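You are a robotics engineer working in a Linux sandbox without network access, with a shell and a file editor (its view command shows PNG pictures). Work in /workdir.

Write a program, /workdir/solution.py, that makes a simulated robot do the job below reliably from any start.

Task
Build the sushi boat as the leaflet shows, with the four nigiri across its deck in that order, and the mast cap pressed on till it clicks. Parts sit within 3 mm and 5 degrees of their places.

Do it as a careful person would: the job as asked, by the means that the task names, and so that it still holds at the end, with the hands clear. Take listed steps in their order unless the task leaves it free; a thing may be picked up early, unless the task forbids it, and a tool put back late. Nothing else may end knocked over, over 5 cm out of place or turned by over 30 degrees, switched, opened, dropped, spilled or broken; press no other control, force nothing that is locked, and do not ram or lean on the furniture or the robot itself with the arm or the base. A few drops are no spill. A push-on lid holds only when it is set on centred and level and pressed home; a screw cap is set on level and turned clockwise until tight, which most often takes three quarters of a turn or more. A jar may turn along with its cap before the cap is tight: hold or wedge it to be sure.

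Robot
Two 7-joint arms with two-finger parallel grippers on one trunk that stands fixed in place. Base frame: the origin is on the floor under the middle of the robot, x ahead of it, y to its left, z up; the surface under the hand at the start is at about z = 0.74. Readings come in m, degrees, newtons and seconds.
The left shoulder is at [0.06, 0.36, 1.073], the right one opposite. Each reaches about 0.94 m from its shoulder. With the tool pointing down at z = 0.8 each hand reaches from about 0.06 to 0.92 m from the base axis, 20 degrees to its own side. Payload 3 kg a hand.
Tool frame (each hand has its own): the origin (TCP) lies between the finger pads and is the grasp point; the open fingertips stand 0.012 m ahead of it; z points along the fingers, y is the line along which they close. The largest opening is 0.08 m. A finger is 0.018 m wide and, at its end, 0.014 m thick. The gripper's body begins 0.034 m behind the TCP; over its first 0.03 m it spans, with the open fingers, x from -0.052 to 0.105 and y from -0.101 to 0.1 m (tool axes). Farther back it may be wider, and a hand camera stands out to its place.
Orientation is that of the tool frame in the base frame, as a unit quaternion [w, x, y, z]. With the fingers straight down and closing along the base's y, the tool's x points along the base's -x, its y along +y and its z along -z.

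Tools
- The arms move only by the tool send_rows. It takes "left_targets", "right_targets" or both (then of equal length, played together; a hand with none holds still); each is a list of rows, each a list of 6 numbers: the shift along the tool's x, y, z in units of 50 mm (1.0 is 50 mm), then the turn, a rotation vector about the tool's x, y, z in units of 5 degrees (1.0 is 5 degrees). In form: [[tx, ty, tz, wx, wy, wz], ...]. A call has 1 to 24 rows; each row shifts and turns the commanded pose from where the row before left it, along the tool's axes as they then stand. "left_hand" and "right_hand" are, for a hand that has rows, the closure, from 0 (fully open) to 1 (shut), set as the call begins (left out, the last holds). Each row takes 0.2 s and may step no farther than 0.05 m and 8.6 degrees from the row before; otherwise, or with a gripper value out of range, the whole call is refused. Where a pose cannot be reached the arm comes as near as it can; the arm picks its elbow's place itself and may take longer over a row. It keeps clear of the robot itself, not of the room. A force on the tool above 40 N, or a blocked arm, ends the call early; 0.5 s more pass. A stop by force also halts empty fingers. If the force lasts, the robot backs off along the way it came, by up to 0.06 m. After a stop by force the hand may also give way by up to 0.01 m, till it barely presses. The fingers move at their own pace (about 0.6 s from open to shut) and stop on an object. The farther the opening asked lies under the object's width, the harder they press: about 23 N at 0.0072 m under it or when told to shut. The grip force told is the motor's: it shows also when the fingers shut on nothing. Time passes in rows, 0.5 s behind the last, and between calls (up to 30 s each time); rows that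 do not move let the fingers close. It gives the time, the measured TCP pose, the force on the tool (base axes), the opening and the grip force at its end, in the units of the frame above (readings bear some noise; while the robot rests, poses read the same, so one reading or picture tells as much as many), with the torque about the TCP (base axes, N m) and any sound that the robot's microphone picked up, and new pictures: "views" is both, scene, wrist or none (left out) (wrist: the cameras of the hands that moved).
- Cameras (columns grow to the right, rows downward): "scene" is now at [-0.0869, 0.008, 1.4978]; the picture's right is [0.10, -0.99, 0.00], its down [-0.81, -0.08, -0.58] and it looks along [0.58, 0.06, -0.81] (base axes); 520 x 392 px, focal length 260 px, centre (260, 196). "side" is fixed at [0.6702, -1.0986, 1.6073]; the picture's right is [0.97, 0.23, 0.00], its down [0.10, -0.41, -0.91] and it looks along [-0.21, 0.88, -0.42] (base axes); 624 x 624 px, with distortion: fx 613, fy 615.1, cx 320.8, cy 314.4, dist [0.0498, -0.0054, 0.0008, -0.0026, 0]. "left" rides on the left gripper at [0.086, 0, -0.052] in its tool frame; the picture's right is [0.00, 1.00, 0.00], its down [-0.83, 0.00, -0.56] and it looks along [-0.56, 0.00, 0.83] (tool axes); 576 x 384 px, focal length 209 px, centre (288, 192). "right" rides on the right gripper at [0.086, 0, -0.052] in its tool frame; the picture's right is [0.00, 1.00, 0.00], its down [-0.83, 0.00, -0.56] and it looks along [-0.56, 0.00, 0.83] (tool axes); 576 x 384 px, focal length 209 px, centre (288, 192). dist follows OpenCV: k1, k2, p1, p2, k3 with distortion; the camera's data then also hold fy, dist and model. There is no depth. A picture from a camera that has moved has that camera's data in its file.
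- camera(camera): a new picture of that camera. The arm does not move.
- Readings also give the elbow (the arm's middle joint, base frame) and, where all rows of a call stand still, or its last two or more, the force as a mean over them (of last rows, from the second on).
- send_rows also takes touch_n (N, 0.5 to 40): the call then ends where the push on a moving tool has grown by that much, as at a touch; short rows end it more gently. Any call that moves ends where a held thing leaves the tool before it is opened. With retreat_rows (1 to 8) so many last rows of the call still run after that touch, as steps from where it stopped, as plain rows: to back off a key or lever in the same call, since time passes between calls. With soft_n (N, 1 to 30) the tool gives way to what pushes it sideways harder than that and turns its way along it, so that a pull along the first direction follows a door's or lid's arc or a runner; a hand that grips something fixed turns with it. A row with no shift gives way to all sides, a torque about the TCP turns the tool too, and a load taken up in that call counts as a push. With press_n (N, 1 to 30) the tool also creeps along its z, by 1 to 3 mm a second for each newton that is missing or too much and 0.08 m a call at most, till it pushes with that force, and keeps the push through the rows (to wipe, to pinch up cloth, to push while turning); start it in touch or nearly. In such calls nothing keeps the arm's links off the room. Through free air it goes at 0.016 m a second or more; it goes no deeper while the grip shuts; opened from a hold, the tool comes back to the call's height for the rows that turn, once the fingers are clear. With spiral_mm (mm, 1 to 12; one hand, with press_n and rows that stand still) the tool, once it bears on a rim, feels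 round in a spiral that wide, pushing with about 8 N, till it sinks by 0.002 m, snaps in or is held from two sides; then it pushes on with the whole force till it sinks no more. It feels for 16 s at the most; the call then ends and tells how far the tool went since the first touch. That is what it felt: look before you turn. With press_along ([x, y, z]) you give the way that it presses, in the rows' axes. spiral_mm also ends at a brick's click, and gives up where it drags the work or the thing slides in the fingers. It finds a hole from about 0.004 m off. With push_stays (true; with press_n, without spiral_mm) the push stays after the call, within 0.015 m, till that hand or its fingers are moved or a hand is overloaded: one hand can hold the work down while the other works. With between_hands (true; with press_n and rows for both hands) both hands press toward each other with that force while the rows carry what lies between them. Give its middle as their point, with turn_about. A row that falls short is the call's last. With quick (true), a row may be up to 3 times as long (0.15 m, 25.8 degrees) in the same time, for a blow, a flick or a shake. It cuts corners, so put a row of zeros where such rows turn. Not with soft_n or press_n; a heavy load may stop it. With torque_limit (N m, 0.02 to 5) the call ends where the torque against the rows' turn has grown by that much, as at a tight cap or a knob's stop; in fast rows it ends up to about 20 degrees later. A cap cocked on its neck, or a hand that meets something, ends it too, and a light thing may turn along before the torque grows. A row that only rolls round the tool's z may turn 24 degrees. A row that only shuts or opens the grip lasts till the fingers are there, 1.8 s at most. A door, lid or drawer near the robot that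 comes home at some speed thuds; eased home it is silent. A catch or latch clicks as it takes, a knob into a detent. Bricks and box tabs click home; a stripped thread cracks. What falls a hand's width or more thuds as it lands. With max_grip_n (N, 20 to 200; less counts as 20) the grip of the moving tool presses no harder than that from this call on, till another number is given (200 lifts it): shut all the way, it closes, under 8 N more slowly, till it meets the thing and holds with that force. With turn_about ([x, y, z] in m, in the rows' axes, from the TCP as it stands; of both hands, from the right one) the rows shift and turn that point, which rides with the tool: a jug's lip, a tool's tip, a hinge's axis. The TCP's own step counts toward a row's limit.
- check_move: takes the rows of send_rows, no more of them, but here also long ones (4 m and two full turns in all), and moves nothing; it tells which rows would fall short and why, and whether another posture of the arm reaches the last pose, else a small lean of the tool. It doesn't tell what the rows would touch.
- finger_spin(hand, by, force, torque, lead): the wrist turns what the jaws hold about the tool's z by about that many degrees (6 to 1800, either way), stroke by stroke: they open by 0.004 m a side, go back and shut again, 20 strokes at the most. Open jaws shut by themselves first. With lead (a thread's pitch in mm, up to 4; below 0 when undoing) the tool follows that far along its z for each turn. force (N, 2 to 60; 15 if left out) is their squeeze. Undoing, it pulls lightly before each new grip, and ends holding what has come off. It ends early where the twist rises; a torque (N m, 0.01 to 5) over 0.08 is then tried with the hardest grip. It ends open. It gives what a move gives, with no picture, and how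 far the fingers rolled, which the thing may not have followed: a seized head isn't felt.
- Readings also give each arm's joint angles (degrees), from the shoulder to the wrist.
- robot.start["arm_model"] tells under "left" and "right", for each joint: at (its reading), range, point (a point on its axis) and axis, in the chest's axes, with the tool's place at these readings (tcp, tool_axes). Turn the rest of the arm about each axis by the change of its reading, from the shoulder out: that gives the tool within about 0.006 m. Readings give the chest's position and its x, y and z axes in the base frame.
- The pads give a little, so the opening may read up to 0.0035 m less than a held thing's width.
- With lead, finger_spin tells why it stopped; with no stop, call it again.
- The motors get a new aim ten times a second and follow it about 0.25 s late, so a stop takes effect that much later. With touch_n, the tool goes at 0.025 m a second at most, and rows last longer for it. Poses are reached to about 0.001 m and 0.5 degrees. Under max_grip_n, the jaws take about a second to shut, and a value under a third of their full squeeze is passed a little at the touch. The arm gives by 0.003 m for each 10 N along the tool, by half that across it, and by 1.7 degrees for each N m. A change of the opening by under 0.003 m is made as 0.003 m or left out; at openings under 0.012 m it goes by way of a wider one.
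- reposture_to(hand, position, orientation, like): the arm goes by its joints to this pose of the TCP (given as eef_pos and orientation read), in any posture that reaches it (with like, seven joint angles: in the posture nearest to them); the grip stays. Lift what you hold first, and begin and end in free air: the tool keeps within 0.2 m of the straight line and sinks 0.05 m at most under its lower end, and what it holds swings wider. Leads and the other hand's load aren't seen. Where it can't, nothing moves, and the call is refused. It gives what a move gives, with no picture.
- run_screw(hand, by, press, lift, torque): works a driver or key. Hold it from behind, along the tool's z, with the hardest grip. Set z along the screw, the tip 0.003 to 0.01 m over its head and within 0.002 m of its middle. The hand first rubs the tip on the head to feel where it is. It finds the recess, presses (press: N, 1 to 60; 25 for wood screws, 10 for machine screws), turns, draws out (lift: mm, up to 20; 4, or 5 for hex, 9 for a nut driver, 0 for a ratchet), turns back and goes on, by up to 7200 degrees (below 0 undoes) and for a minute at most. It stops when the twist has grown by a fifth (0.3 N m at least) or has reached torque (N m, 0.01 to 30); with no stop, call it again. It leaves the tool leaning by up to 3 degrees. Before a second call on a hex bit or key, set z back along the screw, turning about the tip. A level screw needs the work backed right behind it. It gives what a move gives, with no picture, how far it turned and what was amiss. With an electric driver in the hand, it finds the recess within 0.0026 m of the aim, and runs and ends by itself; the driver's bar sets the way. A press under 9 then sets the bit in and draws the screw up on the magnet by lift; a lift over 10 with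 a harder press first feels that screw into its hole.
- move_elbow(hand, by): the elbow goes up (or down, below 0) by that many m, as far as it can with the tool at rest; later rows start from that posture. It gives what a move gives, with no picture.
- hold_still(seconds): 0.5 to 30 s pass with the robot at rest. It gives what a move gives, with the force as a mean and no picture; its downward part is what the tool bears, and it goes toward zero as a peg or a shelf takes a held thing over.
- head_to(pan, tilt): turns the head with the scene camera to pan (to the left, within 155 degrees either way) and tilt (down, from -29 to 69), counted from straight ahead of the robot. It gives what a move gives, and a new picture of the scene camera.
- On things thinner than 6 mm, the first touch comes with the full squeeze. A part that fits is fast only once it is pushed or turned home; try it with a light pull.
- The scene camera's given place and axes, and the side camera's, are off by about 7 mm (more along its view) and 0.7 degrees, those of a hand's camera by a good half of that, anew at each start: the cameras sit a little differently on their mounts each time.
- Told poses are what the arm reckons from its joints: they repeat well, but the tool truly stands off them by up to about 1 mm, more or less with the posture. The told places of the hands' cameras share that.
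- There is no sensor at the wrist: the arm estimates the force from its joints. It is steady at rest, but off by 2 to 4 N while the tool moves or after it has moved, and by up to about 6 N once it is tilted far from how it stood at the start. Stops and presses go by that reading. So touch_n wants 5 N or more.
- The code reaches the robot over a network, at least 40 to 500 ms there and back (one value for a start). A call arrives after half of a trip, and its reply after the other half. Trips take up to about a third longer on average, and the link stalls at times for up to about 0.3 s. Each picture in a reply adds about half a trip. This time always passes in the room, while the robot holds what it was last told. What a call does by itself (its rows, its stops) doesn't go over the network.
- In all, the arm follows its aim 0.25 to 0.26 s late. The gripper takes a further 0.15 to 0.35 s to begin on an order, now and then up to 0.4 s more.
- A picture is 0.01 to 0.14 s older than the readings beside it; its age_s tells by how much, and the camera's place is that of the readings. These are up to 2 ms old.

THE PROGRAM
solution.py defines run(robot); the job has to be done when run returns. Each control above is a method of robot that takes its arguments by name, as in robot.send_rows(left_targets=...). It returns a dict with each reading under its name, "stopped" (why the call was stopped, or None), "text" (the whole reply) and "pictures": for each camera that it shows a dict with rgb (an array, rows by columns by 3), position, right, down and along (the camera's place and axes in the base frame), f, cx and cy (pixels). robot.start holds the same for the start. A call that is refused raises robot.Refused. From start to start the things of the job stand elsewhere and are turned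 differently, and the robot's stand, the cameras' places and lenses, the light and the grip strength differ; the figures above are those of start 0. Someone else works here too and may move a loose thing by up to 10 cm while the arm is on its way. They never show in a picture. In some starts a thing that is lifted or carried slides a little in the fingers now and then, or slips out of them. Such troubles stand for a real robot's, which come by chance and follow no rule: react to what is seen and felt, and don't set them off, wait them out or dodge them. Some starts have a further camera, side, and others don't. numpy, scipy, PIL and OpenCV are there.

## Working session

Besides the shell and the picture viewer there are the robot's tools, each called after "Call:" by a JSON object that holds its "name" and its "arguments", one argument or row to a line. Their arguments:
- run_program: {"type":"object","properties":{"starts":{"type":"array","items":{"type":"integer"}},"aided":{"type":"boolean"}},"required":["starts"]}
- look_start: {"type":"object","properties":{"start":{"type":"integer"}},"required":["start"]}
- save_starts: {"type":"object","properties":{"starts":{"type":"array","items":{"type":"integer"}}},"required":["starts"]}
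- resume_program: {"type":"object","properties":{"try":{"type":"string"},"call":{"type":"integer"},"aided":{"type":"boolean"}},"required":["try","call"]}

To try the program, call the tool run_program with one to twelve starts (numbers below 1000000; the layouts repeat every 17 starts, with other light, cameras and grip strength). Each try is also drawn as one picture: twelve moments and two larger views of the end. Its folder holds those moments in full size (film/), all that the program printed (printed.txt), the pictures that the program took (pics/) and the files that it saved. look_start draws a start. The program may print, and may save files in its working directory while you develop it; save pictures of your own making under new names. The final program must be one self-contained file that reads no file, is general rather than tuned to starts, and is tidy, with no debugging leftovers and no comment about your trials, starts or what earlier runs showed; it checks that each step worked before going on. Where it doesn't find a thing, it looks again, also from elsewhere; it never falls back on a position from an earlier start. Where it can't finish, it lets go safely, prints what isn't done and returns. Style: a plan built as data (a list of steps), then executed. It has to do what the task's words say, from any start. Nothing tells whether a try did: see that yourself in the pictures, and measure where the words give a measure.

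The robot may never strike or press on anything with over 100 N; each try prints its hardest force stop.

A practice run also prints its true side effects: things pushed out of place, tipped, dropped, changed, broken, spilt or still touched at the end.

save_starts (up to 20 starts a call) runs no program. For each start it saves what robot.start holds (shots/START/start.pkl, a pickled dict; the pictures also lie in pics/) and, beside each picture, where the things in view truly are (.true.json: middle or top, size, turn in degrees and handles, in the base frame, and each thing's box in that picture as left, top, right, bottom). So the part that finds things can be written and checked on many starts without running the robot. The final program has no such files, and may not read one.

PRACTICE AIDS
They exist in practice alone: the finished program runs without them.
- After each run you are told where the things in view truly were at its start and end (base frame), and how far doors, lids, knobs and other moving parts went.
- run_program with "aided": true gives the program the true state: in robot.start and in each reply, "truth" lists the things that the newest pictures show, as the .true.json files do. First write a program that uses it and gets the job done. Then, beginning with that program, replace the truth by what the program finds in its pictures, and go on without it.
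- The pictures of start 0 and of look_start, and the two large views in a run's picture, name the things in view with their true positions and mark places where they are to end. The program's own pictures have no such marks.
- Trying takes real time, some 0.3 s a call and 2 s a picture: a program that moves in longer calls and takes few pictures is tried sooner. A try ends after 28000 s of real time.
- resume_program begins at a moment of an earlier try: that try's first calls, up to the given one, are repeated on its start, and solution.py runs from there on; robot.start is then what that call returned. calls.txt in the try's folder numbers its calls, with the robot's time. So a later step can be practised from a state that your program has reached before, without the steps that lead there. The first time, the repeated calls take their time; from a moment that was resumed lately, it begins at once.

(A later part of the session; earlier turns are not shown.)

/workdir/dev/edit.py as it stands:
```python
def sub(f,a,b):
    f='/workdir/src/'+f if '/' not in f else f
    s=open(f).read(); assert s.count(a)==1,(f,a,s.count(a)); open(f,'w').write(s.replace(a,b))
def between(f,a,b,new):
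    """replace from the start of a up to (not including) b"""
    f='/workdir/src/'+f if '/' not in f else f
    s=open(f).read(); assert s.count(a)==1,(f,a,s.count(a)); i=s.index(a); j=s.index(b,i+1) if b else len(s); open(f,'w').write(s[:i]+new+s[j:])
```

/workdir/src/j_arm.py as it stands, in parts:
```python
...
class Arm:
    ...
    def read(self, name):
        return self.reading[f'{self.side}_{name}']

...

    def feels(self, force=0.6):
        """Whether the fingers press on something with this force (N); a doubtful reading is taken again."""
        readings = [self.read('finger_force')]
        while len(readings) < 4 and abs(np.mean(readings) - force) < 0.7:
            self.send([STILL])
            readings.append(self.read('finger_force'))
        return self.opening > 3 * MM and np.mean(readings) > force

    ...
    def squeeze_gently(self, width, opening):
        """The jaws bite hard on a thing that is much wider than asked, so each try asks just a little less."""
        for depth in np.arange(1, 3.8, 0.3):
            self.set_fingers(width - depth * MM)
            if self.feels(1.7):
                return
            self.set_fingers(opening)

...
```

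```bash
cd /workdir; cat dev/log.py; grep -n "squeeze" runs/038_start84/log.txt | head -12
```

```text
# ---- development logging (not part of the final program)
import pickle, time, traceback
DBG = []
LOG = []
REC = []
SEEN = {}
NOW = {'truth': None, 't': 0}
def note(*a):
    LOG.append('%6.1f ' % NOW['t'] + ' '.join(str(x) for x in a))
def vec(v):
    return '[' + ' '.join('%.1f' % x for x in v) + ']'
TN = {'hull': 'boat hull', 'deck': 'bamboo deck', 'cabin': 'boat cabin', 'roof': 'cabin roof', 'railing': 'boat railing', 'other railing': 'boat railing',
      'mast': 'boat mast', 'sail': 'boat sail', 'cap': 'mast cap', 'slate': 'sushi slate', **{n: n + ' nigiri' for n in NIGIRI}}
def vs_truth(thing, pose):
    m = apply(pose, thing.shape.middle)
    c = [t for t in NOW['truth'] or [] if t['name'] == TN.get(thing.name)]
    if not c:
        return ''
    t = min(c, key=lambda t: np.linalg.norm(m - t['centre']))
    d = (m - t['centre']) / MM
    if thing.name == 'hull':
        d[2] = (pose[2, 3] - 0.792) / MM
    per = 360 / min(thing.folds, 4)
    return 'err' + vec(d) + ' yaw%.1f tilt%.0f/%s' % ((np.arctan2(pose[1, 0], pose[0, 0]) / DEG - t['yaw'] + per / 2) % per - per / 2, tilt_of(pose), t.get('tilt'))
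class Spy:
    def __init__(self, robot):
        self.r = robot; self.start = robot.start; self.Refused = robot.Refused; self.n = 0
    def __getattr__(self, name):
        def call(**k):
            self.n += 1
            try:
                rep = getattr(self.r, name)(**k)
            except self.Refused as e:
                note('REFUSED', name, str(e)[:150]); raise
            NOW['t'] = rep.get('time_s', NOW['t']); NOW['call'] = self.n
            if k.get('views'):
                NOW['truth'] = rep.get('truth')
                busy = [TN.get(a.load.name) for a in NOW['b'].arms if a.load] + [NOW.get('last')]
                NOW['last'] = busy[0]
                for t in NOW['truth'] or []:
                    was = SEEN.get(t['name'])
                    if was and t['name'] not in busy and t['name'] != 'boat railing' and np.linalg.norm(np.subtract(was, t['centre'])) > 0.0025:
                        note('TRUTH', t['name'], 'moved', vec(np.subtract(t['centre'], was) / MM))
                    SEEN[t['name']] = t['centre']
            if rep.get('stopped') and 'as much as was asked' not in rep['stopped'] or rep.get('heard'):
                side = 'left' if 'left_targets' in k or k.get('hand') == 'left' else 'right'
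                note('  stop:', str(rep.get('stopped'))[:60], 'heard', rep.get('heard'), 'F', vec(rep[side + '_contact_force']))
            return rep
        return call
def wrap(cls, name, before=None, after=None):
    f = getattr(cls, name)
    def g(*a, **k):
        if before: before(*a, **k)
        r = f(*a, **k)
        if after: after(r, *a, **k)
        return r
    setattr(cls, name, g)
VIEWS = []
def _pic(v, arm, *a):
    v.k = len(VIEWS); VIEWS.append(dict(side=arm.side, jpg=cv2.imencode('.png', v.rgb)[1], tool=v.tool, told=camera_pose(arm.reading['pictures'][arm.side]), read=arm.pose, opening=arm.opening, truth=NOW['truth'], t=NOW['t'], call=NOW.get('call')))
wrap(Arm, 'take_picture', after=_pic)
_track = track
def track(thing, slack, views, scene):
    p = thing.pose; s0 = edge_support(thing, views, scene); s = _track(thing, slack, views, scene); NOW['fit'] = (p, thing.pose, s, s0); return s
def state(b):
    return {n: (t.pose, t.held) for n, t in b.scene.things.items()}
def _refit0(b, thing, slack, views):
    REC.append(dict(kind='refit', name=thing.name, slack=slack, views=[v.k for v in views], state=state(b)))
def delta(thing, p, q):
    return vec(np.r_[(apply(q @ inverse(p), thing.at(p).pivot) - thing.at(p).pivot) / MM, to_vector(q @ inverse(p))[3:] / DEG])
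def _refit(r, b, thing, slack, views):
    p, q, s, s0 = NOW['fit']; REC[-1]['result'] = (q, s)
    note(' #%d' % (len(REC) - 1), thing.name, 'held' * thing.held, '%.2f>%.2f' % (s0, s), '' if r else 'REJECTED', delta(thing, p, q), vs_truth(thing, views[-1].tool @ p if thing.held else q))
wrap(Builder, 'refit', _refit0, _refit)
def _load0(b, arm, view):
    NOW['prior'] = arm.load.pose
    REC.append(dict(kind='load', name=arm.load.name, views=[view.k], state=state(b), ref=NOW['ref']))
def _load(r, b, arm, view):
    thing = arm.load; p = NOW['prior']; REC[-1]['result'] = (thing.pose, 0); took = thing.pose is not p
    note(' #%d' % (len(REC) - 1), thing.name, 'ASKEW gap%.1f' % (arm.opening / MM) * (not r), 'held %.2f' % edge_support(thing.at(p), [view], b.scene.known()), vs_truth(thing, view.tool @ p),
         *(['SLID %.2f' % edge_support(thing, [view], b.scene.known()), delta(thing, p, thing.pose), vs_truth(thing, view.tool @ thing.pose)] if took else []))
wrap(Builder, 'follow_load', _load0, _load)
wrap(Arm, 'squeeze_gently', after=lambda r, a, *x: note('  squeezed', '%.1f/%.1f' % (a.opening / MM, a.read('finger_force'))))
def _spot0(b, thing, views, *a):
    DBG.clear(); NOW['was'] = thing.pose
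    REC.append(dict(kind='spot', name=thing.name, args=a, views=[v.k for v in views], state=state(b)))
def _spot(r, b, thing, views, *a):
    d = [x for x in DBG if x[1] is thing.pose]; REC[-1]['result'] = (thing.pose if r else None, 0)
    mv = np.linalg.norm(thing.middle - thing.at(NOW['was']).middle) / MM if r and NOW['was'] is not None else 0
    note(' #%d spot' % (len(REC) - 1), thing.name, len(views), 'views', ('ratio%.2f sup%.2f moved%.0f ' % (d[0][2] / d[0][3], d[0][4], mv) + vs_truth(thing, thing.pose)) if r else 'NOT FOUND')
    if mv > 12: print('moved:', thing.name, round(mv), 'at', NOW['t'])
wrap(Builder, 'spot', _spot0, _spot)
wrap(Builder, 'approach', lambda b, t, h: note('APPROACH', t.name, h.arm.side, 'cost%.1f' % h.cost, 'w%.0f open%.0f' % (h.grip.width / MM, h.opening / MM), 'lean%.0f' % (180 - tilt_of(h.tool)), vec(h.grip.pose[:3, 3] / MM), 'call', NOW.get('call')))
wrap(Builder, 'grasp', lambda b, t, h, d: (note('GRASP', t.name), NOW.update(ref=len(VIEWS) + 1)), lambda r, b, t, h, d: note('  gap%.1f force%.1f' % (h.arm.opening / MM, h.arm.read('finger_force')), 'in hand', delta(t, inverse(h.grip.pose), t.pose)))
wrap(Builder, 'park', lambda b, a, *x: note('PARK', a.load.name))
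wrap(Builder, 'insert', lambda b, a, s: note('INSERT', s.part, 'call', NOW.get('call')))
wrap(Builder, 'search', lambda b, t, *x: note('SEARCH', t.name))
wrap(Builder, 'lower', lambda b, *x: NOW.update(pecks=len(SETTLE)), lambda r, b, a, p, *x: note('  lowered', r, 'pecks', len(SETTLE) - NOW['pecks'], 'at', vec(to_vector(inverse(p) @ a.pose @ a.load.pose) / FIT_UNITS)))
wrap(Builder, 'shows', after=lambda r, b, t, *v: note('  shows', r, 'v%d %.2f col%.3f' % (v[-1].k, edge_support(t, v, b.scene.known()), Search(t, v, b.scene.known(t)).scores(t.pose[None])[0][0] / len(v))))
wrap(Arm, 'move', lambda a, *x, **k: NOW.update(f0=a.read('contact_force')), lambda r, a, g, *x, **k: r or note('  touch', vec((a.pose - g)[:3, 3] / MM), 'F', vec(NOW['f0']), vec(a.read('contact_force'))))
wrap(Builder, 'line_up', after=lambda r, b, a, s, sp: a.load.hangs and note('  lined up', delta(a.load, inverse(a.taken.grip.pose), a.load.pose), vs_truth(a.load, a.pose @ a.load.pose)))
wrap(Builder, 'recover', lambda b: note('RECOVER'))
def _rel(b, a, o):
    note('RELEASE', a.load.name, 'F', vec(a.read('contact_force')))
wrap(Builder, 'release', _rel)
wrap(Builder, 'in_place', after=lambda r, b, s, *x: note('IN PLACE' if r else 'NOT IN PLACE', s.part))
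wrap(Arm, 'press', after=lambda r, a, f: note('press', f, vec(a.pose[:3, 3] / MM), a.sounds))
def _settle0(a, goal):
    NOW['n0'] = NOW.get('call')
wrap(Arm, 'settle', _settle0, lambda r, a, goal: SETTLE.append((NOW['call'] - NOW['n0'], *to_vector(inverse(goal) @ a.pose) / FIT_UNITS)))
SETTLE = []
_print = print
def print(*a):
    note('PRINT', *a); _print('%.0f' % NOW['t'], *a)
_Builder_init = Builder.__init__
def _init(b, robot):
    _Builder_init(b, robot); NOW['b'] = b
Builder.__init__ = _init
_run = run
def run(robot):
    t0 = time.process_time()
    try:
        _run(Spy(robot))
    except Exception:
        _print(traceback.format_exc()[-1200:])
    finally:
        b = NOW['b']
        open('log.txt', 'w').write('\n'.join(LOG) + '\n')
        start = {k: v for k, v in robot.start.items() if k != 'pictures'}
        pickle.dump(dict(views=VIEWS, rec=REC, settle=SETTLE, start=start, cams={a.side: (a.camera.nominal, a.camera.mount) for a in b.arms}, end=state(b)), open('rec.pkl', 'wb'))
        _print('cpu %.0f s, %d pictures' % (time.process_time() - t0, len(VIEWS)))
wrap(Builder, 'hand_over', lambda b, g: note('HAND OVER', g.load.name, g.side, 'call', NOW.get('call')), lambda r, b, g: note('  handed', *[(a.load.name, delta(a.load, inverse(a.taken.grip.pose), a.load.pose), vs_truth(a.load, a.pose @ a.load.pose)) for a in b.arms if a.load]))
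wrap(Builder, 'close_on', lambda b, t, h: t.held and note('  offered', vs_truth(t, h.pose)))
wrap(Builder, 'pull_out', lambda b, t: note('PULL OUT', t.name, 'call', NOW.get('call')))
wrap(Builder, 'shed', lambda b, a: note('SHED', a.load.name, 'gap%.1f' % (a.opening / MM)))
wrap(Builder, 'undone', lambda b, s: note('INSPECT call', NOW.get('call')), lambda r, b, s: note('UNDONE', [x.part for x in r]))
145: 615.0   squeezed 55.8/3.7
166: 699.0   squeezed 57.4/3.5
187: 814.7   squeezed 78.0/0.1
195: 878.7   squeezed 72.0/0.0
203: 951.1   squeezed 72.0/0.0
211:1023.4   squeezed 72.0/0.1
219:1096.7   squeezed 72.0/0.0
227:1169.6   squeezed 78.0/0.1
235:1234.1   squeezed 78.0/0.0
243:1304.3   squeezed 78.0/0.1
273:1414.2   squeezed 78.0/0.1
281:1487.9   squeezed 78.0/0.1
```

```bash
cd /workdir; ls runs | tr '\n' ' '; ls runs/038_start84; head -c 1500 runs/038_start84/calls.txt
```

```text
002_start8 003_start0 004_start0 005_start1 006_start2 007_start2 008_start2 009_start2 010_start2 011_start4 012_start0 012_start1 012_start10 012_start11 012_start12 012_start2 012_start3 012_start5 012_start6 012_start7 012_start8 012_start9 013_start13 013_start14 013_start15 013_start16 013_start17 013_start21 013_start22 013_start23 013_start25 013_start27 013_start29 013_start30 014_start7 015_start3 016_start3 017_start3 018_start3 019_start3 020_start3 021_start3 022_start3 023_start3 024_start3 025_start10 025_start4 025_start6 025_start8 026_start10 026_start4 026_start6 027_start10 027_start13 027_start5 027_start6 028_start0 028_start13 028_start5 028_start7 028_start9 029_start35 030_start36 030_start37 030_start38 030_start43 030_start45 030_start46 031_start0 032_start38 033_start38 034_start1 034_start3 035_start16 035_start3 035_start7 036_start16 036_start3 037_start51 037_start52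 037_start55 037_start56 037_start57 037_start58 037_start59 037_start61 037_start64 037_start65 037_start66 037_start67 038_start56 038_start57 038_start58 038_start64 038_start68 038_start82 038_start84 039_start2 039_start58 039_start84 040_start58 040_start66 040_start84 calls.txt
film
film.png
log.txt
pics
printed.txt
rec.pkl
solution.py
1 2.8 s reposture_to
2 4.9 s send_rows
3 6.6 s send_rows
4 7.5 s send_rows
5 10.6 s reposture_to
6 11.9 s send_rows
7 12.8 s send_rows
8 15.9 s reposture_to
9 17.2 s send_rows
10 18.1 s send_rows
11 20.1 s reposture_to
12 21.4 s send_rows
13 22.2 s send_rows
14 27.3 s reposture_to
15 28.6 s send_rows
16 29.5 s send_rows
17 32.0 s reposture_to
18 33.3 s send_rows
19 34.2 s send_rows
20 38.0 s reposture_to
21 39.3 s send_rows
22 41.2 s reposture_to
23 42.5 s send_rows
24 43.4 s send_rows
25 46.6 s reposture_to
26 47.9 s send_rows
27 48.8 s send_rows
28 51.9 s reposture_to
29 53.2 s send_rows
30 54.1 s send_rows
31 56.1 s reposture_to
32 57.3 s send_rows
33 58.2 s send_rows
34 63.3 s reposture_to
35 64.6 s send_rows
36 65.5 s send_rows
37 68.0 s reposture_to
38 69.2 s send_rows
39 70.2 s send_rows
40 101.7 s send_rows
41 105.5 s reposture_to
42 106.8 s send_rows
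43 109.1 s reposture_to
44 111.6 s reposture_to
45 112.9 s send_rows
46 113.8 s send_rows
47 115.6 s send_rows
48 116.6 s send_rows
49 118.4 s send_rows
50 119.3 s send_rows
51 123.2 s send_rows
52 125.7 s send_rows
53 127.2 s send_rows
54 128.1 s send_rows
55 130.4 s send_rows
56 132.3 s send_rows
57 133.2 s send_rows
58 135.4 s send_rows
59 136.3 s send_rows
60 137.7 s send_rows
61 139.3 s reposture_to
62 140.6 s send_rows
63 141.5 s send_rows
64 143.3 s send_rows
65 144.2 s send_rows
66 146.1 s send_rows
67 147.0 s send_rows
68 149.3 s send_rows
69 150.7 s send_rows
70 152.2 s send_rows
71 153.1 s send_rows
72 155.0 s
```

```bash
cd /workdir; for d in runs/03[0-8]_*; do [ -f $d/log.txt ] || continue; echo -n "$(basename $d): "; awk '/GRASP/{n=$3; t0=$1} /gap.*force/{ if (n ~ /tuna|omelette|prawn|mackerel/) printf "%s/%s ", substr($2,4), substr($3,6)}' $d/log.txt; echo; done; for s in 2 58 84; do head -c 1800 runs/039_start$s/grip.txt; echo; done; cat dev/g1.py | tail -22
```

```text
030_start36: 58.3/1.3 59.0/2.9 59.2/2.8 54.8/2.5 26.2/1.7 58.7/1.6 
030_start37: 59.2/2.4 58.8/1.7 57.8/4.4 57.8/4.4 
030_start38: 59.2/1.6 58.1/2.1 58.6/1.4 58.0/2.5 59.2/2.0 
030_start43: 57.9/2.9 59.5/2.0 57.9/2.6 57.9/2.6 
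030_start45: 58.1/3.7 58.1/3.3 58.1/3.1 58.1/3.3 
030_start46: 58.9/2.6 26.3/1.7 57.6/3.6 57.6/3.0 57.6/3.7 
034_start1: 59.1/2.6 59.4/2.3 59.9/2.7 59.1/1.9 
034_start3: 59.4/2.2 57.7/3.0 58.0/2.7 57.7/2.4 
035_start16: 
035_start3: 
035_start7: 58.5/2.0 59.1/2.1 26.4/2.4 59.1/1.9 59.4/1.6 57.9/3.2 
036_start16: 
036_start3: 
037_start52: 59.2/1.8 58.2/1.9 60.0/2.7 57.6/3.3 
037_start55: 57.9/3.5 57.9/4.0 58.9/1.4 57.9/3.3 57.9/3.4 
037_start57: 
037_start58: 57.9/2.1 59.1/1.3 58.5/2.4 59.7/2.4 
037_start59: 57.8/3.5 57.7/3.5 26.2/2.7 57.4/3.7 57.7/3.7 
037_start61: 26.8/2.2 58.8/1.6 58.6/1.7 59.4/2.6 26.8/2.2 59.6/1.9 
037_start64: 57.8/1.4 55.9/2.9 58.0/2.3 
037_start66: 58.9/1.6 58.9/1.8 59.8/1.9 58.6/1.7 
038_start56: 58.6/2.3 57.6/2.0 58.8/1.7 58.4/1.5 59.4/1.9 
038_start57: 26.5/2.1 58.8/1.9 26.5/2.1 58.8/1.5 59.6/2.3 57.8/4.1 
038_start58: 59.7/2.5 60.0/2.9 56.7/2.7 59.1/2.2 
038_start64: 59.5/2.7 57.6/3.0 59.2/2.1 57.5/3.7 57.0/2.5 54.7/2.9 26.5/2.1 56.8/2.5 56.8/2.1 59.2/2.9 
038_start68: 26.2/2.7 57.7/3.4 26.2/2.2 57.7/3.1 56.3/3.2 59.8/1.9 
038_start82: 58.7/2.0 56.0/2.2 57.9/2.7 23.0/14.3 57.9/2.5 
038_start84: 55.8/2.9 57.4/3.3 



    def rd():
        return '%.1f/%.1f' % (arm.opening / MM, arm.read('finger_force'))
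    for k, name in enumerate(NIGIRI):
        t = T.get(name + ' nigiri')
        if not t or t.get('tilt', 0) > 3: continue
        c = np.array(t['centre'])
        tools = [shift(c[0], c[1], c[2] - 0.0128 + 0.0173) @ turn('z', t['yaw'] + a) @ POINT_DOWN for a in (0, 180)]
        tool = tools[int(np.argmin(arm.chain.postures(tools)[1]))]
        arm.set_fingers(0.076)
        arm.move(raised(arm.aim, max(0, 0.9 - arm.aim[2, 3]) + 0.002))
        try:
            arm.travel(raised(tool, 0.12), none); arm.settle(raised(tool, 0.03)); arm.move(tool, 0.004, touch=6)
        except Setback as e:
            print(name, e); continue
        mode = k % 2
        out = [name, 'wide' if mode == 0 else 'near']
        for ask in np.arange(60.4, 55, -0.3):
            arm.set_fingers(0.076 if mode == 0 else (ask + 3.6) * MM)
            arm.set_fingers(ask * MM); a = rd(); arm.send([STILL] * 3); out.append('%.1f:%s,%s' % (ask, a, rd()))
            if arm.read('finger_force') > 7: break
        print(' '.join(out))
        arm.set_fingers(0.076); arm.move(raised(tool, 0.1))head: cannot open 'runs/039_start2/grip.txt' for reading: No such file or directory
head: cannot open 'runs/039_start58/grip.txt' for reading: No such file or directory
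head: cannot open 'runs/039_start84/grip.txt' for reading: No such file or directory
```

```bash
cd /workdir; for s in 2 58 84; do echo == $s; cut -c1-700 runs/039_start$s/printed.txt; done; grep -n -i "dent\|broken" -r runs/03*/printed.txt | head
```

```text
== 2
tuna wide 60.4:60.1/0.9,60.1/0.1 60.1:60.1/0.1,60.1/0.0 59.8:60.1/0.0,60.1/0.0 59.5:59.4/2.4,59.4/2.3 59.2:57.6/3.4,57.6/3.3 58.9:59.0/2.2,59.0/1.7 58.6:57.6/3.6,57.6/3.8 58.3:57.2/4.6,57.2/4.8 58.0:58.7/2.4,58.7/2.5 57.7:58.0/2.6,58.0/2.3 57.4:58.0/3.1,58.0/2.5 57.1:57.6/3.5,57.6/3.7 56.8:57.2/3.7,57.2/4.0 56.5:57.2/4.1,57.2/3.5 56.2:57.2/4.6,57.2/4.5 55.9:51.5/4.8,55.4/0.1 55.6:55.4/0.0,55.4/0.0 55.3:55.4/0.1,55.4/0.1
omelette near 60.4:60.5/0.0,60.5/0.0 60.1:60.5/0.1,60.5/0.1 59.8:59.8/2.1,59.8/2.2 59.5:60.1/0.8,60.1/0.8 59.2:59.4/2.2,59.4/2.6 58.9:59.0/3.1,59.0/2.5 58.6:57.6/3.6,57.6/3.8 58.3:57.2/4.7,56.9/4.5 58.0:58.7/2.5,58.7/2.5 57.7:58.0/2.3,58.0/2.7 57.4:58.0/3.0,58.0/3.0 57.1:57.6/3.6,57.6/4.3 56.8:57.2/3.3,57.2/3.6 56.5:57.2/4.1,57.2/3.6 56.2:57.2/4.1,57.2/4.1 55.9:49.0/12.9,55.8/0.0 55.6:55.8/0.1,55.8/0.1 55.3:55.8/0.0,55.8/0.0
prawn wide 60.4:60.8/0.1,60.8/0.1 60.1:59.8/1.4,59.8/1.2 59.8:60.1/0.1,60.1/0.0 59.5:60.1/0.1,60.1/0.1 59.2:59.4/1.0,59.4/1.1 58.9:57.6/3.2,57.6/3.1 58.6:59.0/2.0,59.0/1.7 58.3:58.3/1.8,58.3/2.4 58.0:57.2/4.2,57.2/4.3 57.7:58.0/3.1,58.0/2.8 57.4:57.2/4.4,57.2/4.8 57.1:58.0/2.9,58.0/3.0 56.8:57.6/3.9,57.6/3.3 56.5:57.6/3.5,57.6/4.3 56.2:57.2/3.9,57.2/3.9 55.9:56.2/7.4,56.2/7.4
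mackerel stopped in row 19 (left hand): the force on the tool changed by as much as was asked; the commanded pose now lies on the row's line, as far along as the tool got
== 58
tuna wide 60.4:60.0/0.3,60.0/0.1 60.1:60.0/0.5,60.0/0.2 59.8:60.0/0.1,60.0/0.0 59.5:59.4/0.8,59.4/1.3 59.2:57.9/3.0,57.9/2.8 58.9:57.9/3.9,57.9/3.9 58.6:57.6/3.8,57.6/3.5 58.3:58.5/0.0,58.5/0.1 58.0:57.9/1.1,57.9/1.4 57.7:56.4/3.1,56.4/2.7 57.4:57.9/1.1,57.9/1.5 57.1:57.3/1.8,57.3/1.5 56.8:57.0/1.7,57.0/1.7 56.5:56.7/2.1,56.7/2.4 56.2:56.7/2.5,56.7/3.0 55.9:56.7/2.3,56.7/2.6 55.6:56.4/2.7,56.4/3.0 55.3:52.8/21.2,55.5/1.1
omelette near 60.4:60.6/0.0,60.6/0.0 60.1:60.6/0.0,60.6/0.0 59.8:59.4/0.0,59.4/0.0 59.5:59.4/0.1,59.4/0.1 59.2:59.4/0.1,59.4/0.0 58.9:58.5/0.0,58.5/0.1 58.6:58.5/0.0,58.5/0.0 58.3:58.5/0.0,58.5/0.2 58.0:58.5/0.1,58.5/0.0 57.7:57.6/0.1,57.6/0.1 57.4:57.6/0.0,57.6/0.1 57.1:57.6/0.0,57.6/0.1 56.8:56.4/0.0,56.4/0.0 56.5:56.4/0.1,56.4/0.1 56.2:56.4/0.2,56.4/0.1 55.9:55.5/0.1,55.5/0.1 55.6:55.5/0.0,55.5/0.0 55.3:55.5/0.1,55.5/0.2
prawn wide 60.4:60.6/0.1,60.6/0.1 60.1:60.6/0.1,60.6/0.0 59.8:59.7/1.0,59.7/0.4 59.5:60.0/0.2,60.0/0.7 59.2:59.4/0.8,59.4/0.5 58.9:57.9/3.3,57.9/3.3 58.6:57.9/3.0,57.9/3.2 58.3:58.5/1.7,58.5/2.2 58.0:58.5/2.0,58.5/2.4 57.7:58.2/2.1,58.2/3.2 57.4:58.2/2.6,58.2/1.7 57.1:58.2/2.7,58.2/2.1 56.8:57.0/2.2,57.6/3.7 56.5:57.9/3.4,57.9/3.4 56.2:57.3/4.8,57.3/4.2 55.9:56.7/6.1,57.0/5.6 55.6:57.3/4.1,57.3/4.2 55.3:57.3/4.7,57.3/4.8
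mackerel near 60.4:60.3/0.0,60.3/0.2 60.1:60.3/0.1,60.3/0.0 59.8:60.3/0.0,60.3/0.1 59.5:59.7/1.6,59.7/1.1 59.2:57.9/3.0,57.9/3.1 58.9:57.9/3.1,57.9/3.1 58.6:57.9/3.5,57.9/3.5 58.3:58.8/2.1,58.8/2.3 58.0:58.5/1.9,58.5/2.5 57.7:58.5/2.3,58.5/2.5 57.4:58.2/2.3,58.2/2.8 57.1:57.6/3.9,56.7/0.1 56.8:55.8/3.7,56.1/3.5 56.5:57.0/0.0,56.7/0.3 56.2:56.7/2.1,56.7/2.2 55.9:56.4/1.8,56.4/1.8 55.6:56.1/2.3,56.1/2.7 55.3:56.1/1.9,56.1/2.3
== 84
tuna wide 60.4:60.0/0.3,60.0/0.0 60.1:60.0/0.0,60.0/0.2 59.8:60.0/0.0,60.0/0.0 59.5:59.4/1.1,59.6/1.6 59.2:57.6/3.0,57.6/3.4 58.9:59.2/2.7,59.2/2.0 58.6:58.8/2.4,58.8/2.9 58.3:57.2/4.2,57.2/3.8 58.0:57.4/3.8,57.4/3.6 57.7:58.0/2.0,58.0/2.1 57.4:57.6/3.2,57.6/2.4 57.1:57.6/3.2,57.4/3.3 56.8:57.2/4.0,57.2/3.7 56.5:57.2/3.3,57.2/4.1 56.2:56.4/5.9,56.4/5.7 55.9:56.8/5.4,56.8/5.1 55.6:55.6/0.0,55.6/0.0 55.3:55.6/0.1,55.6/0.1
omelette near 60.4:60.6/0.1,60.6/0.0 60.1:60.0/1.5,60.0/1.5 59.8:60.0/1.0,60.0/0.3 59.5:60.0/0.2,60.0/0.1 59.2:59.6/2.3,59.6/1.9 58.9:59.0/1.8,59.2/2.0 58.6:57.4/3.3,57.4/3.5 58.3:57.2/4.1,57.2/3.5 58.0:57.2/3.6,57.2/3.8 57.7:58.0/1.8,58.0/2.4 57.4:57.2/4.8,57.2/4.8 57.1:56.6/4.9,56.8/5.3 56.8:57.4/2.5,57.6/3.5 56.5:56.4/5.8,56.4/5.2 56.2:55.6/8.5,55.6/8.1
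prawn wide 60.4:60.8/0.0,60.8/0.0 60.1:60.0/0.3,60.0/0.5 59.8:60.0/0.0,60.0/0.4 59.5:60.8/0.0,60.8/0.1 59.2:57.6/3.1,57.6/3.1 58.9:59.2/2.3,59.2/2.0 58.6:58.8/1.9,58.8/2.1 58.3:57.2/3.6,57.2/3.6 58.0:57.2/3.8,57.2/4.3 57.7:57.4/3.8,57.4/3.4 57.4:57.2/3.8,57.2/3.6 57.1:57.2/4.2,57.2/3.5 56.8:56.6/5.4,56.6/5.4 56.5:56.0/7.8,56.0/7.5
mackerel near 60.4:60.0/0.3,60.0/0.1 60.1:60.0/0.0,60.0/0.0 59.8:60.0/0.0,60.0/0.2 59.5:59.2/1.5,59.4/1.2 59.2:57.6/2.5,57.6/2.8 58.9:59.2/2.3,59.2/2.5 58.6:57.6/2.9,57.6/3.2 58.3:57.4/3.5,57.4/3.2 58.0:57.2/3.6,57.2/4.4 57.7:57.8/2.6,58.0/2.4 57.4:56.8/4.6,56.8/4.3 57.1:57.6/2.7,57.6/3.2 56.8:57.4/3.7,57.4/3.1 56.5:56.6/5.2,56.6/5.3 56.2:55.8/0.1,55.8/0.0 55.9:55.8/0.0,55.8/0.0 55.6:55.8/0.1,55.8/0.0 55.3:55.2/1.0,55.2/0.8
```

```bash
cd /workdir; diff keep/src_037/j_arm.py src/j_arm.py | head -60; for r in 038_start84 038_start82 038_start64 038_start58 038_start68; do echo == $r; grep -E "APPROACH (tuna|omel|prawn|mack)|GRASP (tuna|omel|prawn|mack)|squeezed" runs/$r/log.txt | head -24 | cut -c1-100 | awk '/APPROACH/{a=$0} /GRASP/{t=$1} /squeezed/{print a, "| dt", $1-t, $3}'; done
```

```text
27c27
<         self.aim, self.sounds, self.stalls = self.pose, '', 0
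---
>         self.aim, self.sounds, self.stalls, self.gripped = self.pose, '', 0, 0
93c93,94
<             stopped = self.send(rows_along(line(self.aim, aside, 0.03, 6)) + [STILL, *rows_along([aside, goal]), STILL])
---
>             rows = rows_along(line(self.aim, aside, 0.005, 6)) + [STILL, *rows_along([aside, goal]), STILL]
>             stopped = self.send(rows, touch_n=15)
126c127
<         """Whether the forearm and the wrist keep off the table and the obstacles in all these postures."""
---
>         """Whether forearm and wrist keep off the other arm's column, the table and the obstacles in these postures."""
128a130,132
>         column = self.chain.points[0] * [1, -1, 1]
>         if np.linalg.norm((np.vstack([wrist, knuckle, tools[:, :3, 3]]) - column)[:, :2], axis=1).min() < 0.21:
>             return False
== 038_start84
 567.2 APPROACH tuna left cost0.0 w60 open78 lean0 [-0.0 0.0 17.3] call 300 | dt 31.9 55.8/3.7
 660.9 APPROACH omelette left cost0.0 w60 open78 lean0 [-0.0 0.0 17.3] call 355 | dt 21 57.4/3.5
 746.6 APPROACH prawn left cost0.2 w60 open78 lean0 [-0.0 0.0 17.3] call 407 | dt 52.5 78.0/0.1
 821.2 APPROACH prawn left cost1.1 w60 open72 lean10 [0.2 0.0 17.3] call 450 | dt 46.9 72.0/0.0
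 885.1 APPROACH prawn left cost1.1 w60 open72 lean10 [-0.2 0.0 17.3] call 487 | dt 49.3 72.0/0.0
 957.6 APPROACH prawn left cost1.3 w60 open72 lean20 [0.3 0.0 17.2] call 527 | dt 48.9 72.0/0.1
1029.9 APPROACH prawn left cost1.3 w60 open72 lean20 [-0.3 0.0 17.2] call 567 | dt 50.1 72.0/0.0
1103.1 APPROACH prawn left cost1.6 w60 open78 lean1 [-0.0 0.0 21.3] call 607 | dt 50.1 78.0/0.1
== 038_start82
 636.9 APPROACH tuna left cost1.2 w60 open72 lean10 [0.2 0.0 17.3] call 288 | dt 29.4 58.7/2.2
 740.3 APPROACH omelette left cost1.4 w60 open72 lean20 [0.3 0.0 17.2] call 341 | dt 31.6 54.2/10.8
 840.4 APPROACH omelette left cost1.4 w60 open72 lean20 [-0.3 0.0 17.2] call 394 | dt 42.3 56.0/2.9
 960.1 APPROACH prawn left cost1.0 w60 open72 lean0 [-0.0 0.0 17.3] call 450 | dt 13.3 57.9/2.9
1052.0 APPROACH mackerel left cost0.4 w27 open45 lean21 [0.0 0.0 21.0] call 494 | dt 13.4 23.2/15.2
1116.0 APPROACH mackerel left cost0.0 w60 open78 lean0 [-0.0 0.0 17.3] call 520 | dt 15.7 57.9/3.2
== 038_start64
 507.5 APPROACH tuna left cost3.2 w60 open66 lean15 [-7.7 0.0 18.4] call 284 | dt 16.2 59.2/1.1
 558.9 APPROACH tuna left cost2.5 w60 open72 lean45 [-5.7 0.0 22.0] call 317 | dt 24.9 57.6/3.0
 617.8 APPROACH tuna left cost0.0 w60 open78 lean0 [-0.0 0.0 17.3] call 353 | dt 10 59.2/2.5
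 677.4 APPROACH omelette right cost2.6 w60 open78 lean0 [8.0 0.0 16.3] call 393 | dt 24 57.5/3.6
 743.2 APPROACH omelette right cost0.9 w60 open78 lean35 [-6.6 0.0 20.9] call 430 | dt 39.5 57.0/2.8
 823.0 APPROACH omelette right cost0.0 w60 open78 lean0 [-0.0 0.0 17.3] call 478 | dt 44.2 54.7/2.7
 923.2 APPROACH prawn left cost0.0 w27 open45 lean0 [0.0 0.0 21.0] call 543 | dt 13 26.5/2.4
== 038_start58
 501.8 APPROACH tuna left cost0.0 w60 open78 lean0 [-0.0 0.0 17.3] call 300 | dt 15.2 59.7/2.1
 575.1 APPROACH omelette left cost2.3 w60 open78 lean30 [2.5 0.0 20.6] call 349 | dt 12.8 60.0/2.5
 662.2 APPROACH prawn left cost0.0 w60 open78 lean0 [-0.0 0.0 17.3] call 407 | dt 23.9 56.7/2.6
 739.2 APPROACH mackerel left cost3.4 w60 open66 lean20 [0.3 0.0 17.2] call 453 | dt 21.1 59.1/2.6
== 038_start68
 546.0 APPROACH tuna left cost3.1 w27 open39 lean20 [0.0 0.0 21.0] call 316 | dt 13.2 26.6/2.7
 609.5 APPROACH tuna right cost0.0 w60 open78 lean0 [-0.0 0.0 17.3] call 355 | dt 15.2 57.7/3.6
 707.6 APPROACH omelette left cost1.2 w27 open45 lean37 [0.0 0.0 21.0] call 416 | dt 14.5 26.2/2.0
 757.1 APPROACH omelette right cost0.0 w60 open78 lean0 [-0.0 0.0 17.3] call 446 | dt 19.2 57.7/3.7
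 839.4 APPROACH prawn left cost1.0 w60 open72 lean0 [-0.0 0.0 17.3] call 501 | dt 35.5 56.3/3.3
 933.6 APPROACH mackerel left cost0.0 w60 open78 lean0 [-0.0 0.0 17.3] call 564 | dt 12.2 59.8/2.2
```

```bash
cd /workdir; python3 - <<'E'
exec(open('dev/edit.py').read())
sub('j_arm.py',"np.arange(1, 3.8, 0.3):","np.arange(-0.3, 5.5, 0.3):")
sub('j_arm.py',"self.feels(1.7)","self.feels(1.1)")
sub('j_arm.py',"def feels(self, force=0.6):","def feels(self, force=0.35):")
E
sed -n 300,420p runs/038_start68/log.txt | cut -c1-150 | grep -v "shows\|#.* hull"
```

```text
1104.3 GRASP sail
1121.5  #134 sail  held 0.68 err[0.9 -0.3 0.9] yaw0.1 tilt1/0
1121.5   gap13.6 force30.4 in hand [-0.1 -0.2 0.1 -0.0 -0.0 0.1]
1121.5 INSERT sail call 678
1132.3  #135 sail  held 0.71 err[1.2 0.5 0.2] yaw0.2 tilt0/1
1132.3  #137 mast  0.63>0.64  [-0.6 -0.0 -0.1 -0.1 -0.1 -0.1] err[1.0 0.1 0.1] yaw0.0 tilt0/0
1138.1  #138 sail  held 0.82 err[0.5 -0.4 0.5] yaw-0.1 tilt0/0
1138.1  #140 mast  0.66>0.66  [-0.0 0.1 -0.0 -0.1 -0.0 -0.1] err[0.9 0.1 0.1] yaw-0.1 tilt0/0
1144.0  #141 sail  held 0.82 err[0.7 0.1 0.6] yaw-0.2 tilt0/0
1144.0  #143 mast  0.67>0.67  [0.0 0.0 -0.1 -0.0 -0.0 -0.1] err[1.0 0.1 0.2] yaw-0.2 tilt0/0
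1144.0   lined up [-0.2 -0.2 0.6 -0.7 0.2 0.1] err[0.6 0.1 0.6] yaw-0.2 tilt0/0
1162.1   touch [1.8 0.7 8.1] F [0.4 0.0 -1.7] [1.2 0.2 0.0]
1162.9  #144 sail  held 0.86 err[0.6 -0.2 -0.0] yaw-0.3 tilt0/0
1162.9   lowered True pecks 1 at [0.8 -1.5 -0.7 0.2 -0.1 -0.1]
1162.9 RELEASE sail F [1.2 0.2 -0.2]
1174.1  #146 mast  0.48>0.54  [0.3 -0.1 -0.1 0.2 -0.1 0.0] err[1.2 0.4 0.7] yaw-0.2 tilt0/0
1174.1  #147 sail  0.52>0.63  [0.6 0.3 -0.2 0.0 0.0 0.0] err[0.8 -0.3 -0.0] yaw-0.2 tilt0/0
1174.1 IN PLACE sail
1174.1 APPROACH cap right cost3.0 w18 open24 lean5 [5.5 0.0 14.0] call 709
1194.6  #148 spot cap 3 views ratio1.06 sup0.28 moved1 err[0.8 0.4 -0.4] yaw-44.7 tilt85/85
1194.6 GRASP cap
1201.5 PRINT Setback: the arm fell short
1201.5 RECOVER
1203.7 APPROACH cap right cost4.1 w18 open24 lean10 [6.3 0.0 15.7] call 722
1219.6  #149 spot cap 3 views ratio1.05 sup0.35 moved0 err[0.9 0.2 -0.4] yaw27.6 tilt85/85
1219.6 GRASP cap
1226.7 PRINT Setback: the arm fell short
1226.7 RECOVER
1228.8 APPROACH cap right cost5.0 w18 open24 lean5 [5.5 0.0 14.0] call 732
1249.4  #150 spot cap 3 views ratio1.06 sup0.25 moved1 err[1.1 0.7 -0.8] yaw-30.1 tilt79/85
1249.4 APPROACH cap right cost4.0 w18 open30 lean4 [6.3 0.0 15.7] call 743
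1267.3  #151 spot cap 3 views ratio1.04 sup0.35 moved0 err[0.9 0.7 -0.6] yaw-43.5 tilt85/85
1267.3 GRASP cap
1285.4  #152 cap  held 0.26 err[0.4 0.9 -0.8] yaw8.9 tilt85/85
1285.4   gap17.1 force31.1 in hand [0.2 0.2 -0.3 -0.0 -0.0 -0.0]
1285.4 INSERT cap call 760
1295.0  #153 cap  held 0.28 err[-0.6 -0.4 -0.1] yaw0.7 tilt0/2
1295.0  #155 sail  0.40>0.64  [0.4 -0.0 -0.2 -0.2 1.3 0.0] err[-1.1 -0.7 -0.5] yaw-0.2 tilt1/0
1300.6  #156 cap  held 0.23 err[-1.0 -0.5 -0.6] yaw0.7 tilt1/2
1300.6  #158 sail  0.53>0.63  [-0.3 0.1 0.0 -0.0 0.1 -0.0] err[-1.3 -0.8 -0.5] yaw-0.2 tilt1/0
1306.0  #159 cap  held 0.26 err[-1.2 -0.5 -0.3] yaw0.7 tilt1/2
1306.0  #161 sail  0.58>0.60  [-0.1 0.1 0.0 -0.0 0.1 -0.0] err[-1.3 -0.8 -0.5] yaw-0.3 tilt1/0
1312.3   touch [-0.3 -0.2 15.4] F [3.1 0.1 -1.9] [3.7 1.1 0.4]
1313.1  #162 cap  held 0.25 err[-1.0 -0.0 -0.1] yaw0.4 tilt1/2
1314.6   lowered False pecks 1 at [-0.5 0.0 18.2 -0.1 -0.4 -0.3]
1317.3  #163 cap  held 0.30 err[-1.1 0.0 -0.4] yaw0.9 tilt2/2
1317.3  #165 sail  0.57>0.61  [-0.2 -0.0 0.0 -0.0 0.1 -0.0] err[-1.3 -0.4 -0.4] yaw-0.2 tilt1/0
1320.0  #166 cap  held 0.25 err[-1.1 -0.2 -0.4] yaw0.9 tilt2/2
1320.0  #168 sail  0.59>0.60  [0.0 -0.2 0.0 0.0 0.0 0.0] err[-1.4 -0.8 -0.4] yaw-0.2 tilt1/0
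1325.5  #169 cap  held 0.23 err[-0.9 -0.8 -0.7] yaw0.6 tilt1/2
1325.5  #171 sail  0.61>0.61  [0.0 0.1 0.0 -0.0 0.0 -0.0] err[-1.4 -0.9 -0.4] yaw-0.2 tilt1/0
1329.1   touch [-0.0 0.6 15.3] F [-0.7 0.1 0.2] [-0.9 -0.3 0.6]
1329.9  #172 cap  held 0.23 err[-0.9 -0.2 -0.3] yaw0.6 tilt1/3
1331.4   lowered False pecks 1 at [-0.2 0.5 18.3 -0.1 -0.2 -0.2]
1334.1  #173 cap  held 0.31 err[-0.8 -0.3 -0.7] yaw0.9 tilt1/2
1334.1  #175 sail  0.61>0.62  [0.1 0.0 0.0 -0.0 0.0 -0.0] err[-1.2 -0.1 -0.3] yaw-0.2 tilt1/0
1339.7  #176 cap  held 0.26 err[-1.1 -0.2 -0.5] yaw1.0 tilt2/3
1339.7  #178 sail  0.59>0.60  [-0.1 -0.2 0.0 0.0 0.0 0.0] err[-1.2 -0.7 -0.3] yaw-0.2 tilt1/0
1345.1  #179 cap  held 0.26 err[-0.6 -0.4 -0.5] yaw0.9 tilt1/3
1345.1  #181 sail  0.55>0.56  [0.0 0.1 0.0 -0.0 0.0 -0.0] err[-1.3 -0.8 -0.3] yaw-0.3 tilt1/0
1348.7   touch [-0.2 0.3 15.2] F [1.4 0.1 -0.1] [1.7 -0.5 2.3]
1349.4  #182 cap  held 0.23 err[-1.6 -0.2 -0.2] yaw0.4 tilt1/3
1350.9   lowered False pecks 1 at [-0.6 0.4 17.6 -0.0 -0.0 -0.3]
1353.7  #183 cap  held 0.30 err[-0.7 0.3 -1.0] yaw0.9 tilt1/3
1353.7  #185 sail  0.59>0.62  [-0.0 0.1 0.0 -0.0 -0.0 -0.0] err[-1.2 -0.6 -0.3] yaw-0.2 tilt1/0
1359.3  #186 cap  held 0.28 err[-1.2 -0.6 -0.3] yaw0.4 tilt1/3
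1359.3  #188 sail  0.60>0.59  [-0.0 0.1 0.0 -0.0 -0.0 0.0] err[-1.3 -0.6 -0.3] yaw-0.2 tilt1/0
1364.7  #189 cap  held 0.26 err[-1.5 0.2 -1.1] yaw0.5 tilt2/3
1364.7  #191 sail  0.57>0.54  [-0.0 0.1 0.0 -0.0 0.0 0.0] err[-1.3 -0.7 -0.3] yaw-0.2 tilt1/0
1370.5   touch [0.4 0.5 6.6] F [1.2 1.0 0.2] [0.9 0.5 3.0]
1371.3  #192 cap  held 0.25 err[-1.4 -0.3 -0.8] yaw0.8 tilt2/3
1371.3   lowered True pecks 1 at [0.5 0.4 -1.0 -0.1 -0.0 0.1]
1371.3 RELEASE cap F [1.1 0.5 3.1]
1377.6  #194 sail  0.46>0.57  [0.1 1.1 0.1 0.0 -0.1 -0.2] err[-1.1 0.6 -0.2] yaw-0.4 tilt1/0
1377.6  #195 cap  0.08>0.08 REJECTED [0.0 0.0 0.0 -0.0 -0.0 -0.0] err[1.4 1.8 0.4] yaw-9.4 tilt1/0
1377.6 NOT IN PLACE cap
1377.6 APPROACH cap right cost0.0 w18 open36 lean1 [-0.0 0.0 19.5] call 823
1413.0  #196 spot cap 3 views ratio1.19 sup0.42 moved237 err[-76.6 61.8 -216.7] yaw-37.7 tilt85/0
1413.0 PRINT moved: cap 237 at 1413.0
1413.0 SEARCH cap
1445.7  #197 spot cap 4 views ratio1.13 sup0.35 moved110 err[20.1 73.1 -164.9] yaw20.2 tilt85/0
1445.7 PRINT moved: cap 110 at 1445.7
1445.7 PULL OUT cap call 844
1445.7 PRINT Setback: found no way to grip the cap
1445.7 RECOVER
1445.7 SEARCH cap
1481.7  #198 spot cap 3 views ratio1.15 sup0.47 moved22 err[41.5 79.7 -165.0] yaw-3.4 tilt85/0
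1481.7 PRINT moved: cap 22 at 1481.7
1481.7 PULL OUT cap call 853
1481.7 PRINT Setback: found no way to grip the cap
1481.7 RECOVER
1481.7 SEARCH cap
1534.6  #199 spot cap 4 views ratio0.27 sup0.33 moved194 err[216.1 157.2 -198.4] yaw26.9 tilt96/0
1534.6 PRINT moved: cap 194 at 1534.6
1534.6 APPROACH cap left cost5.1 w27 open39 lean38 [6.8 0.0 15.8] call 865
```

```bash
cd /workdir; cat dev/rv.py; grep -n "def cap_shape" -A12 src/e_parts.py; grep -n "def mast_shape" -A10 src/e_parts.py; grep -n "def sail_shape" -A14 src/e_parts.py
```

```text
"""show recorded fits: rv.py RUN rec... ; draws the result on the views"""
exec(open('/workdir/dev/lib.py').read()); DBG=[]
def load_run(n):
    R=pickle.load(open(glob.glob('/workdir/runs/%03d_start%s/rec.pkl'%(int(str(n).split('_')[0]),(str(n).split('_')+['*'])[1]))[0],'rb')); cams={}
    for h,(nom,m) in R['cams'].items():
        cams[h]=Camera(Lens(dict(f=208.9,cx=288,cy=192,rgb=np.zeros((384,576,3)))),nom); cams[h].mount=m
    R['view']=lambda k:View(cams[R['views'][k]['side']],cv2.imdecode(R['views'][k]['jpg'],1),R['views'][k]['tool'],R['views'][k]['opening'])
    return R
K=make_things()
def restore(R,i):
    r=R['rec'][i]; S=Scene(); S.things=K
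    for n,(p,h) in r['state'].items(): S[n].pose,S[n].held=p,h
    return r,S,[R['view'](k) for k in r['views']]
if __name__=='__main__':
    R=load_run(sys.argv[1]); ims=[]
    for a in sys.argv[2:]:
        if a[0]=='v':
            im=np.ascontiguousarray(R['view'](int(a[1:])).rgb[::-1,::-1,::-1]); ims.append(cv2.resize(im,None,fx=1.35,fy=1.35)); continue
        r,S,V=restore(R,int(a.rstrip('+'))); t=S[r['name']]
        if r['result'][0] is not None: t.pose=r['result'][0]
        for v in (V if a[-1]=='+' else V[-1:]):
            im=draw([v],[t] if t.pose is not None else [],None,1,1.35,S.known()); cv2.putText(im,a+' '+t.name,(30,20),0,.6,(0,255,255),2); ims.append(im)
    while len(ims)%2: ims.append(ims[0]*0)
    cv2.imwrite('/workdir/v/d.png',np.vstack([np.hstack(ims[i:i+2]) for i in range(0,len(ims),2)]))
74:def cap_shape():
75-    knob = [(7.5, 11), (9.2, 14), (9.4, 17), (8.2, 20), (5.1, 23.5), (0.5, 27)]
76-    return Shape([Solid(lathe([(8, 0), (8, 11)]), 'brass', smooth=True), Solid(lathe(knob), 'brass', smooth=True)],
77-                 spacing=2)
78-
79-
80-def stand_shape():
81-    return Shape([Solid(block(50.5, 62, 0, 26), 'oak'), Solid(block(4, 4, 26, 50, -8, 45), drawn=False)], spacing=5)
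82-
83-
84-def slate_shape():
85-    return Shape([Solid(block(115, 45, 0, 12), 'slate')], spacing=5)
86-
61:def mast_shape():
62-    return Shape([Solid(ring(4, 4, 0) + block(6, 6, 2.5, 75), 'walnut'), Solid(block(8.9, 8.9, 75, 80), 'walnut'),
63-                  Solid(block(4, 4, 80, 167) + ring(3, 3, 171), 'walnut'),
64-                  Solid(lathe([(3.05, 171), (3.05, 179.7), (1.75, 181)]), 'brass', smooth=True)])
65-
66-
67-def sail_shape():
68-    solids = [Solid(block(46, 7, z, z + 8.3), 'walnut') for z in (0, 77.7)]
69-    solids += [Solid(block(42, 6.8, 8.3, 21), 'blue'), Solid(block(42, 6.8, 21, 77.7), 'cloth')]
70-    solids += [Solid(block(8, 0.2, 54.5, 70.5, 27 * side, 6.8 * side), 'red', drawn=False) for side in (-1, 1)]
71-    return Shape(solids, loop(ring(4.4, 4.4, 86)))
67:def sail_shape():
68-    solids = [Solid(block(46, 7, z, z + 8.3), 'walnut') for z in (0, 77.7)]
69-    solids += [Solid(block(42, 6.8, 8.3, 21), 'blue'), Solid(block(42, 6.8, 21, 77.7), 'cloth')]
70-    solids += [Solid(block(8, 0.2, 54.5, 70.5, 27 * side, 6.8 * side), 'red', drawn=False) for side in (-1, 1)]
71-    return Shape(solids, loop(ring(4.4, 4.4, 86)))
72-
73-
74-def cap_shape():
75-    knob = [(7.5, 11), (9.2, 14), (9.4, 17), (8.2, 20), (5.1, 23.5), (0.5, 27)]
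76-    return Shape([Solid(lathe([(8, 0), (8, 11)]), 'brass', smooth=True), Solid(lathe(knob), 'brass', smooth=True)],
77-                 spacing=2)
78-
79-
80-def stand_shape():
81-    return Shape([Solid(block(50.5, 62, 0, 26), 'oak'), Solid(block(4, 4, 26, 50, -8, 45), drawn=False)], spacing=5)
```

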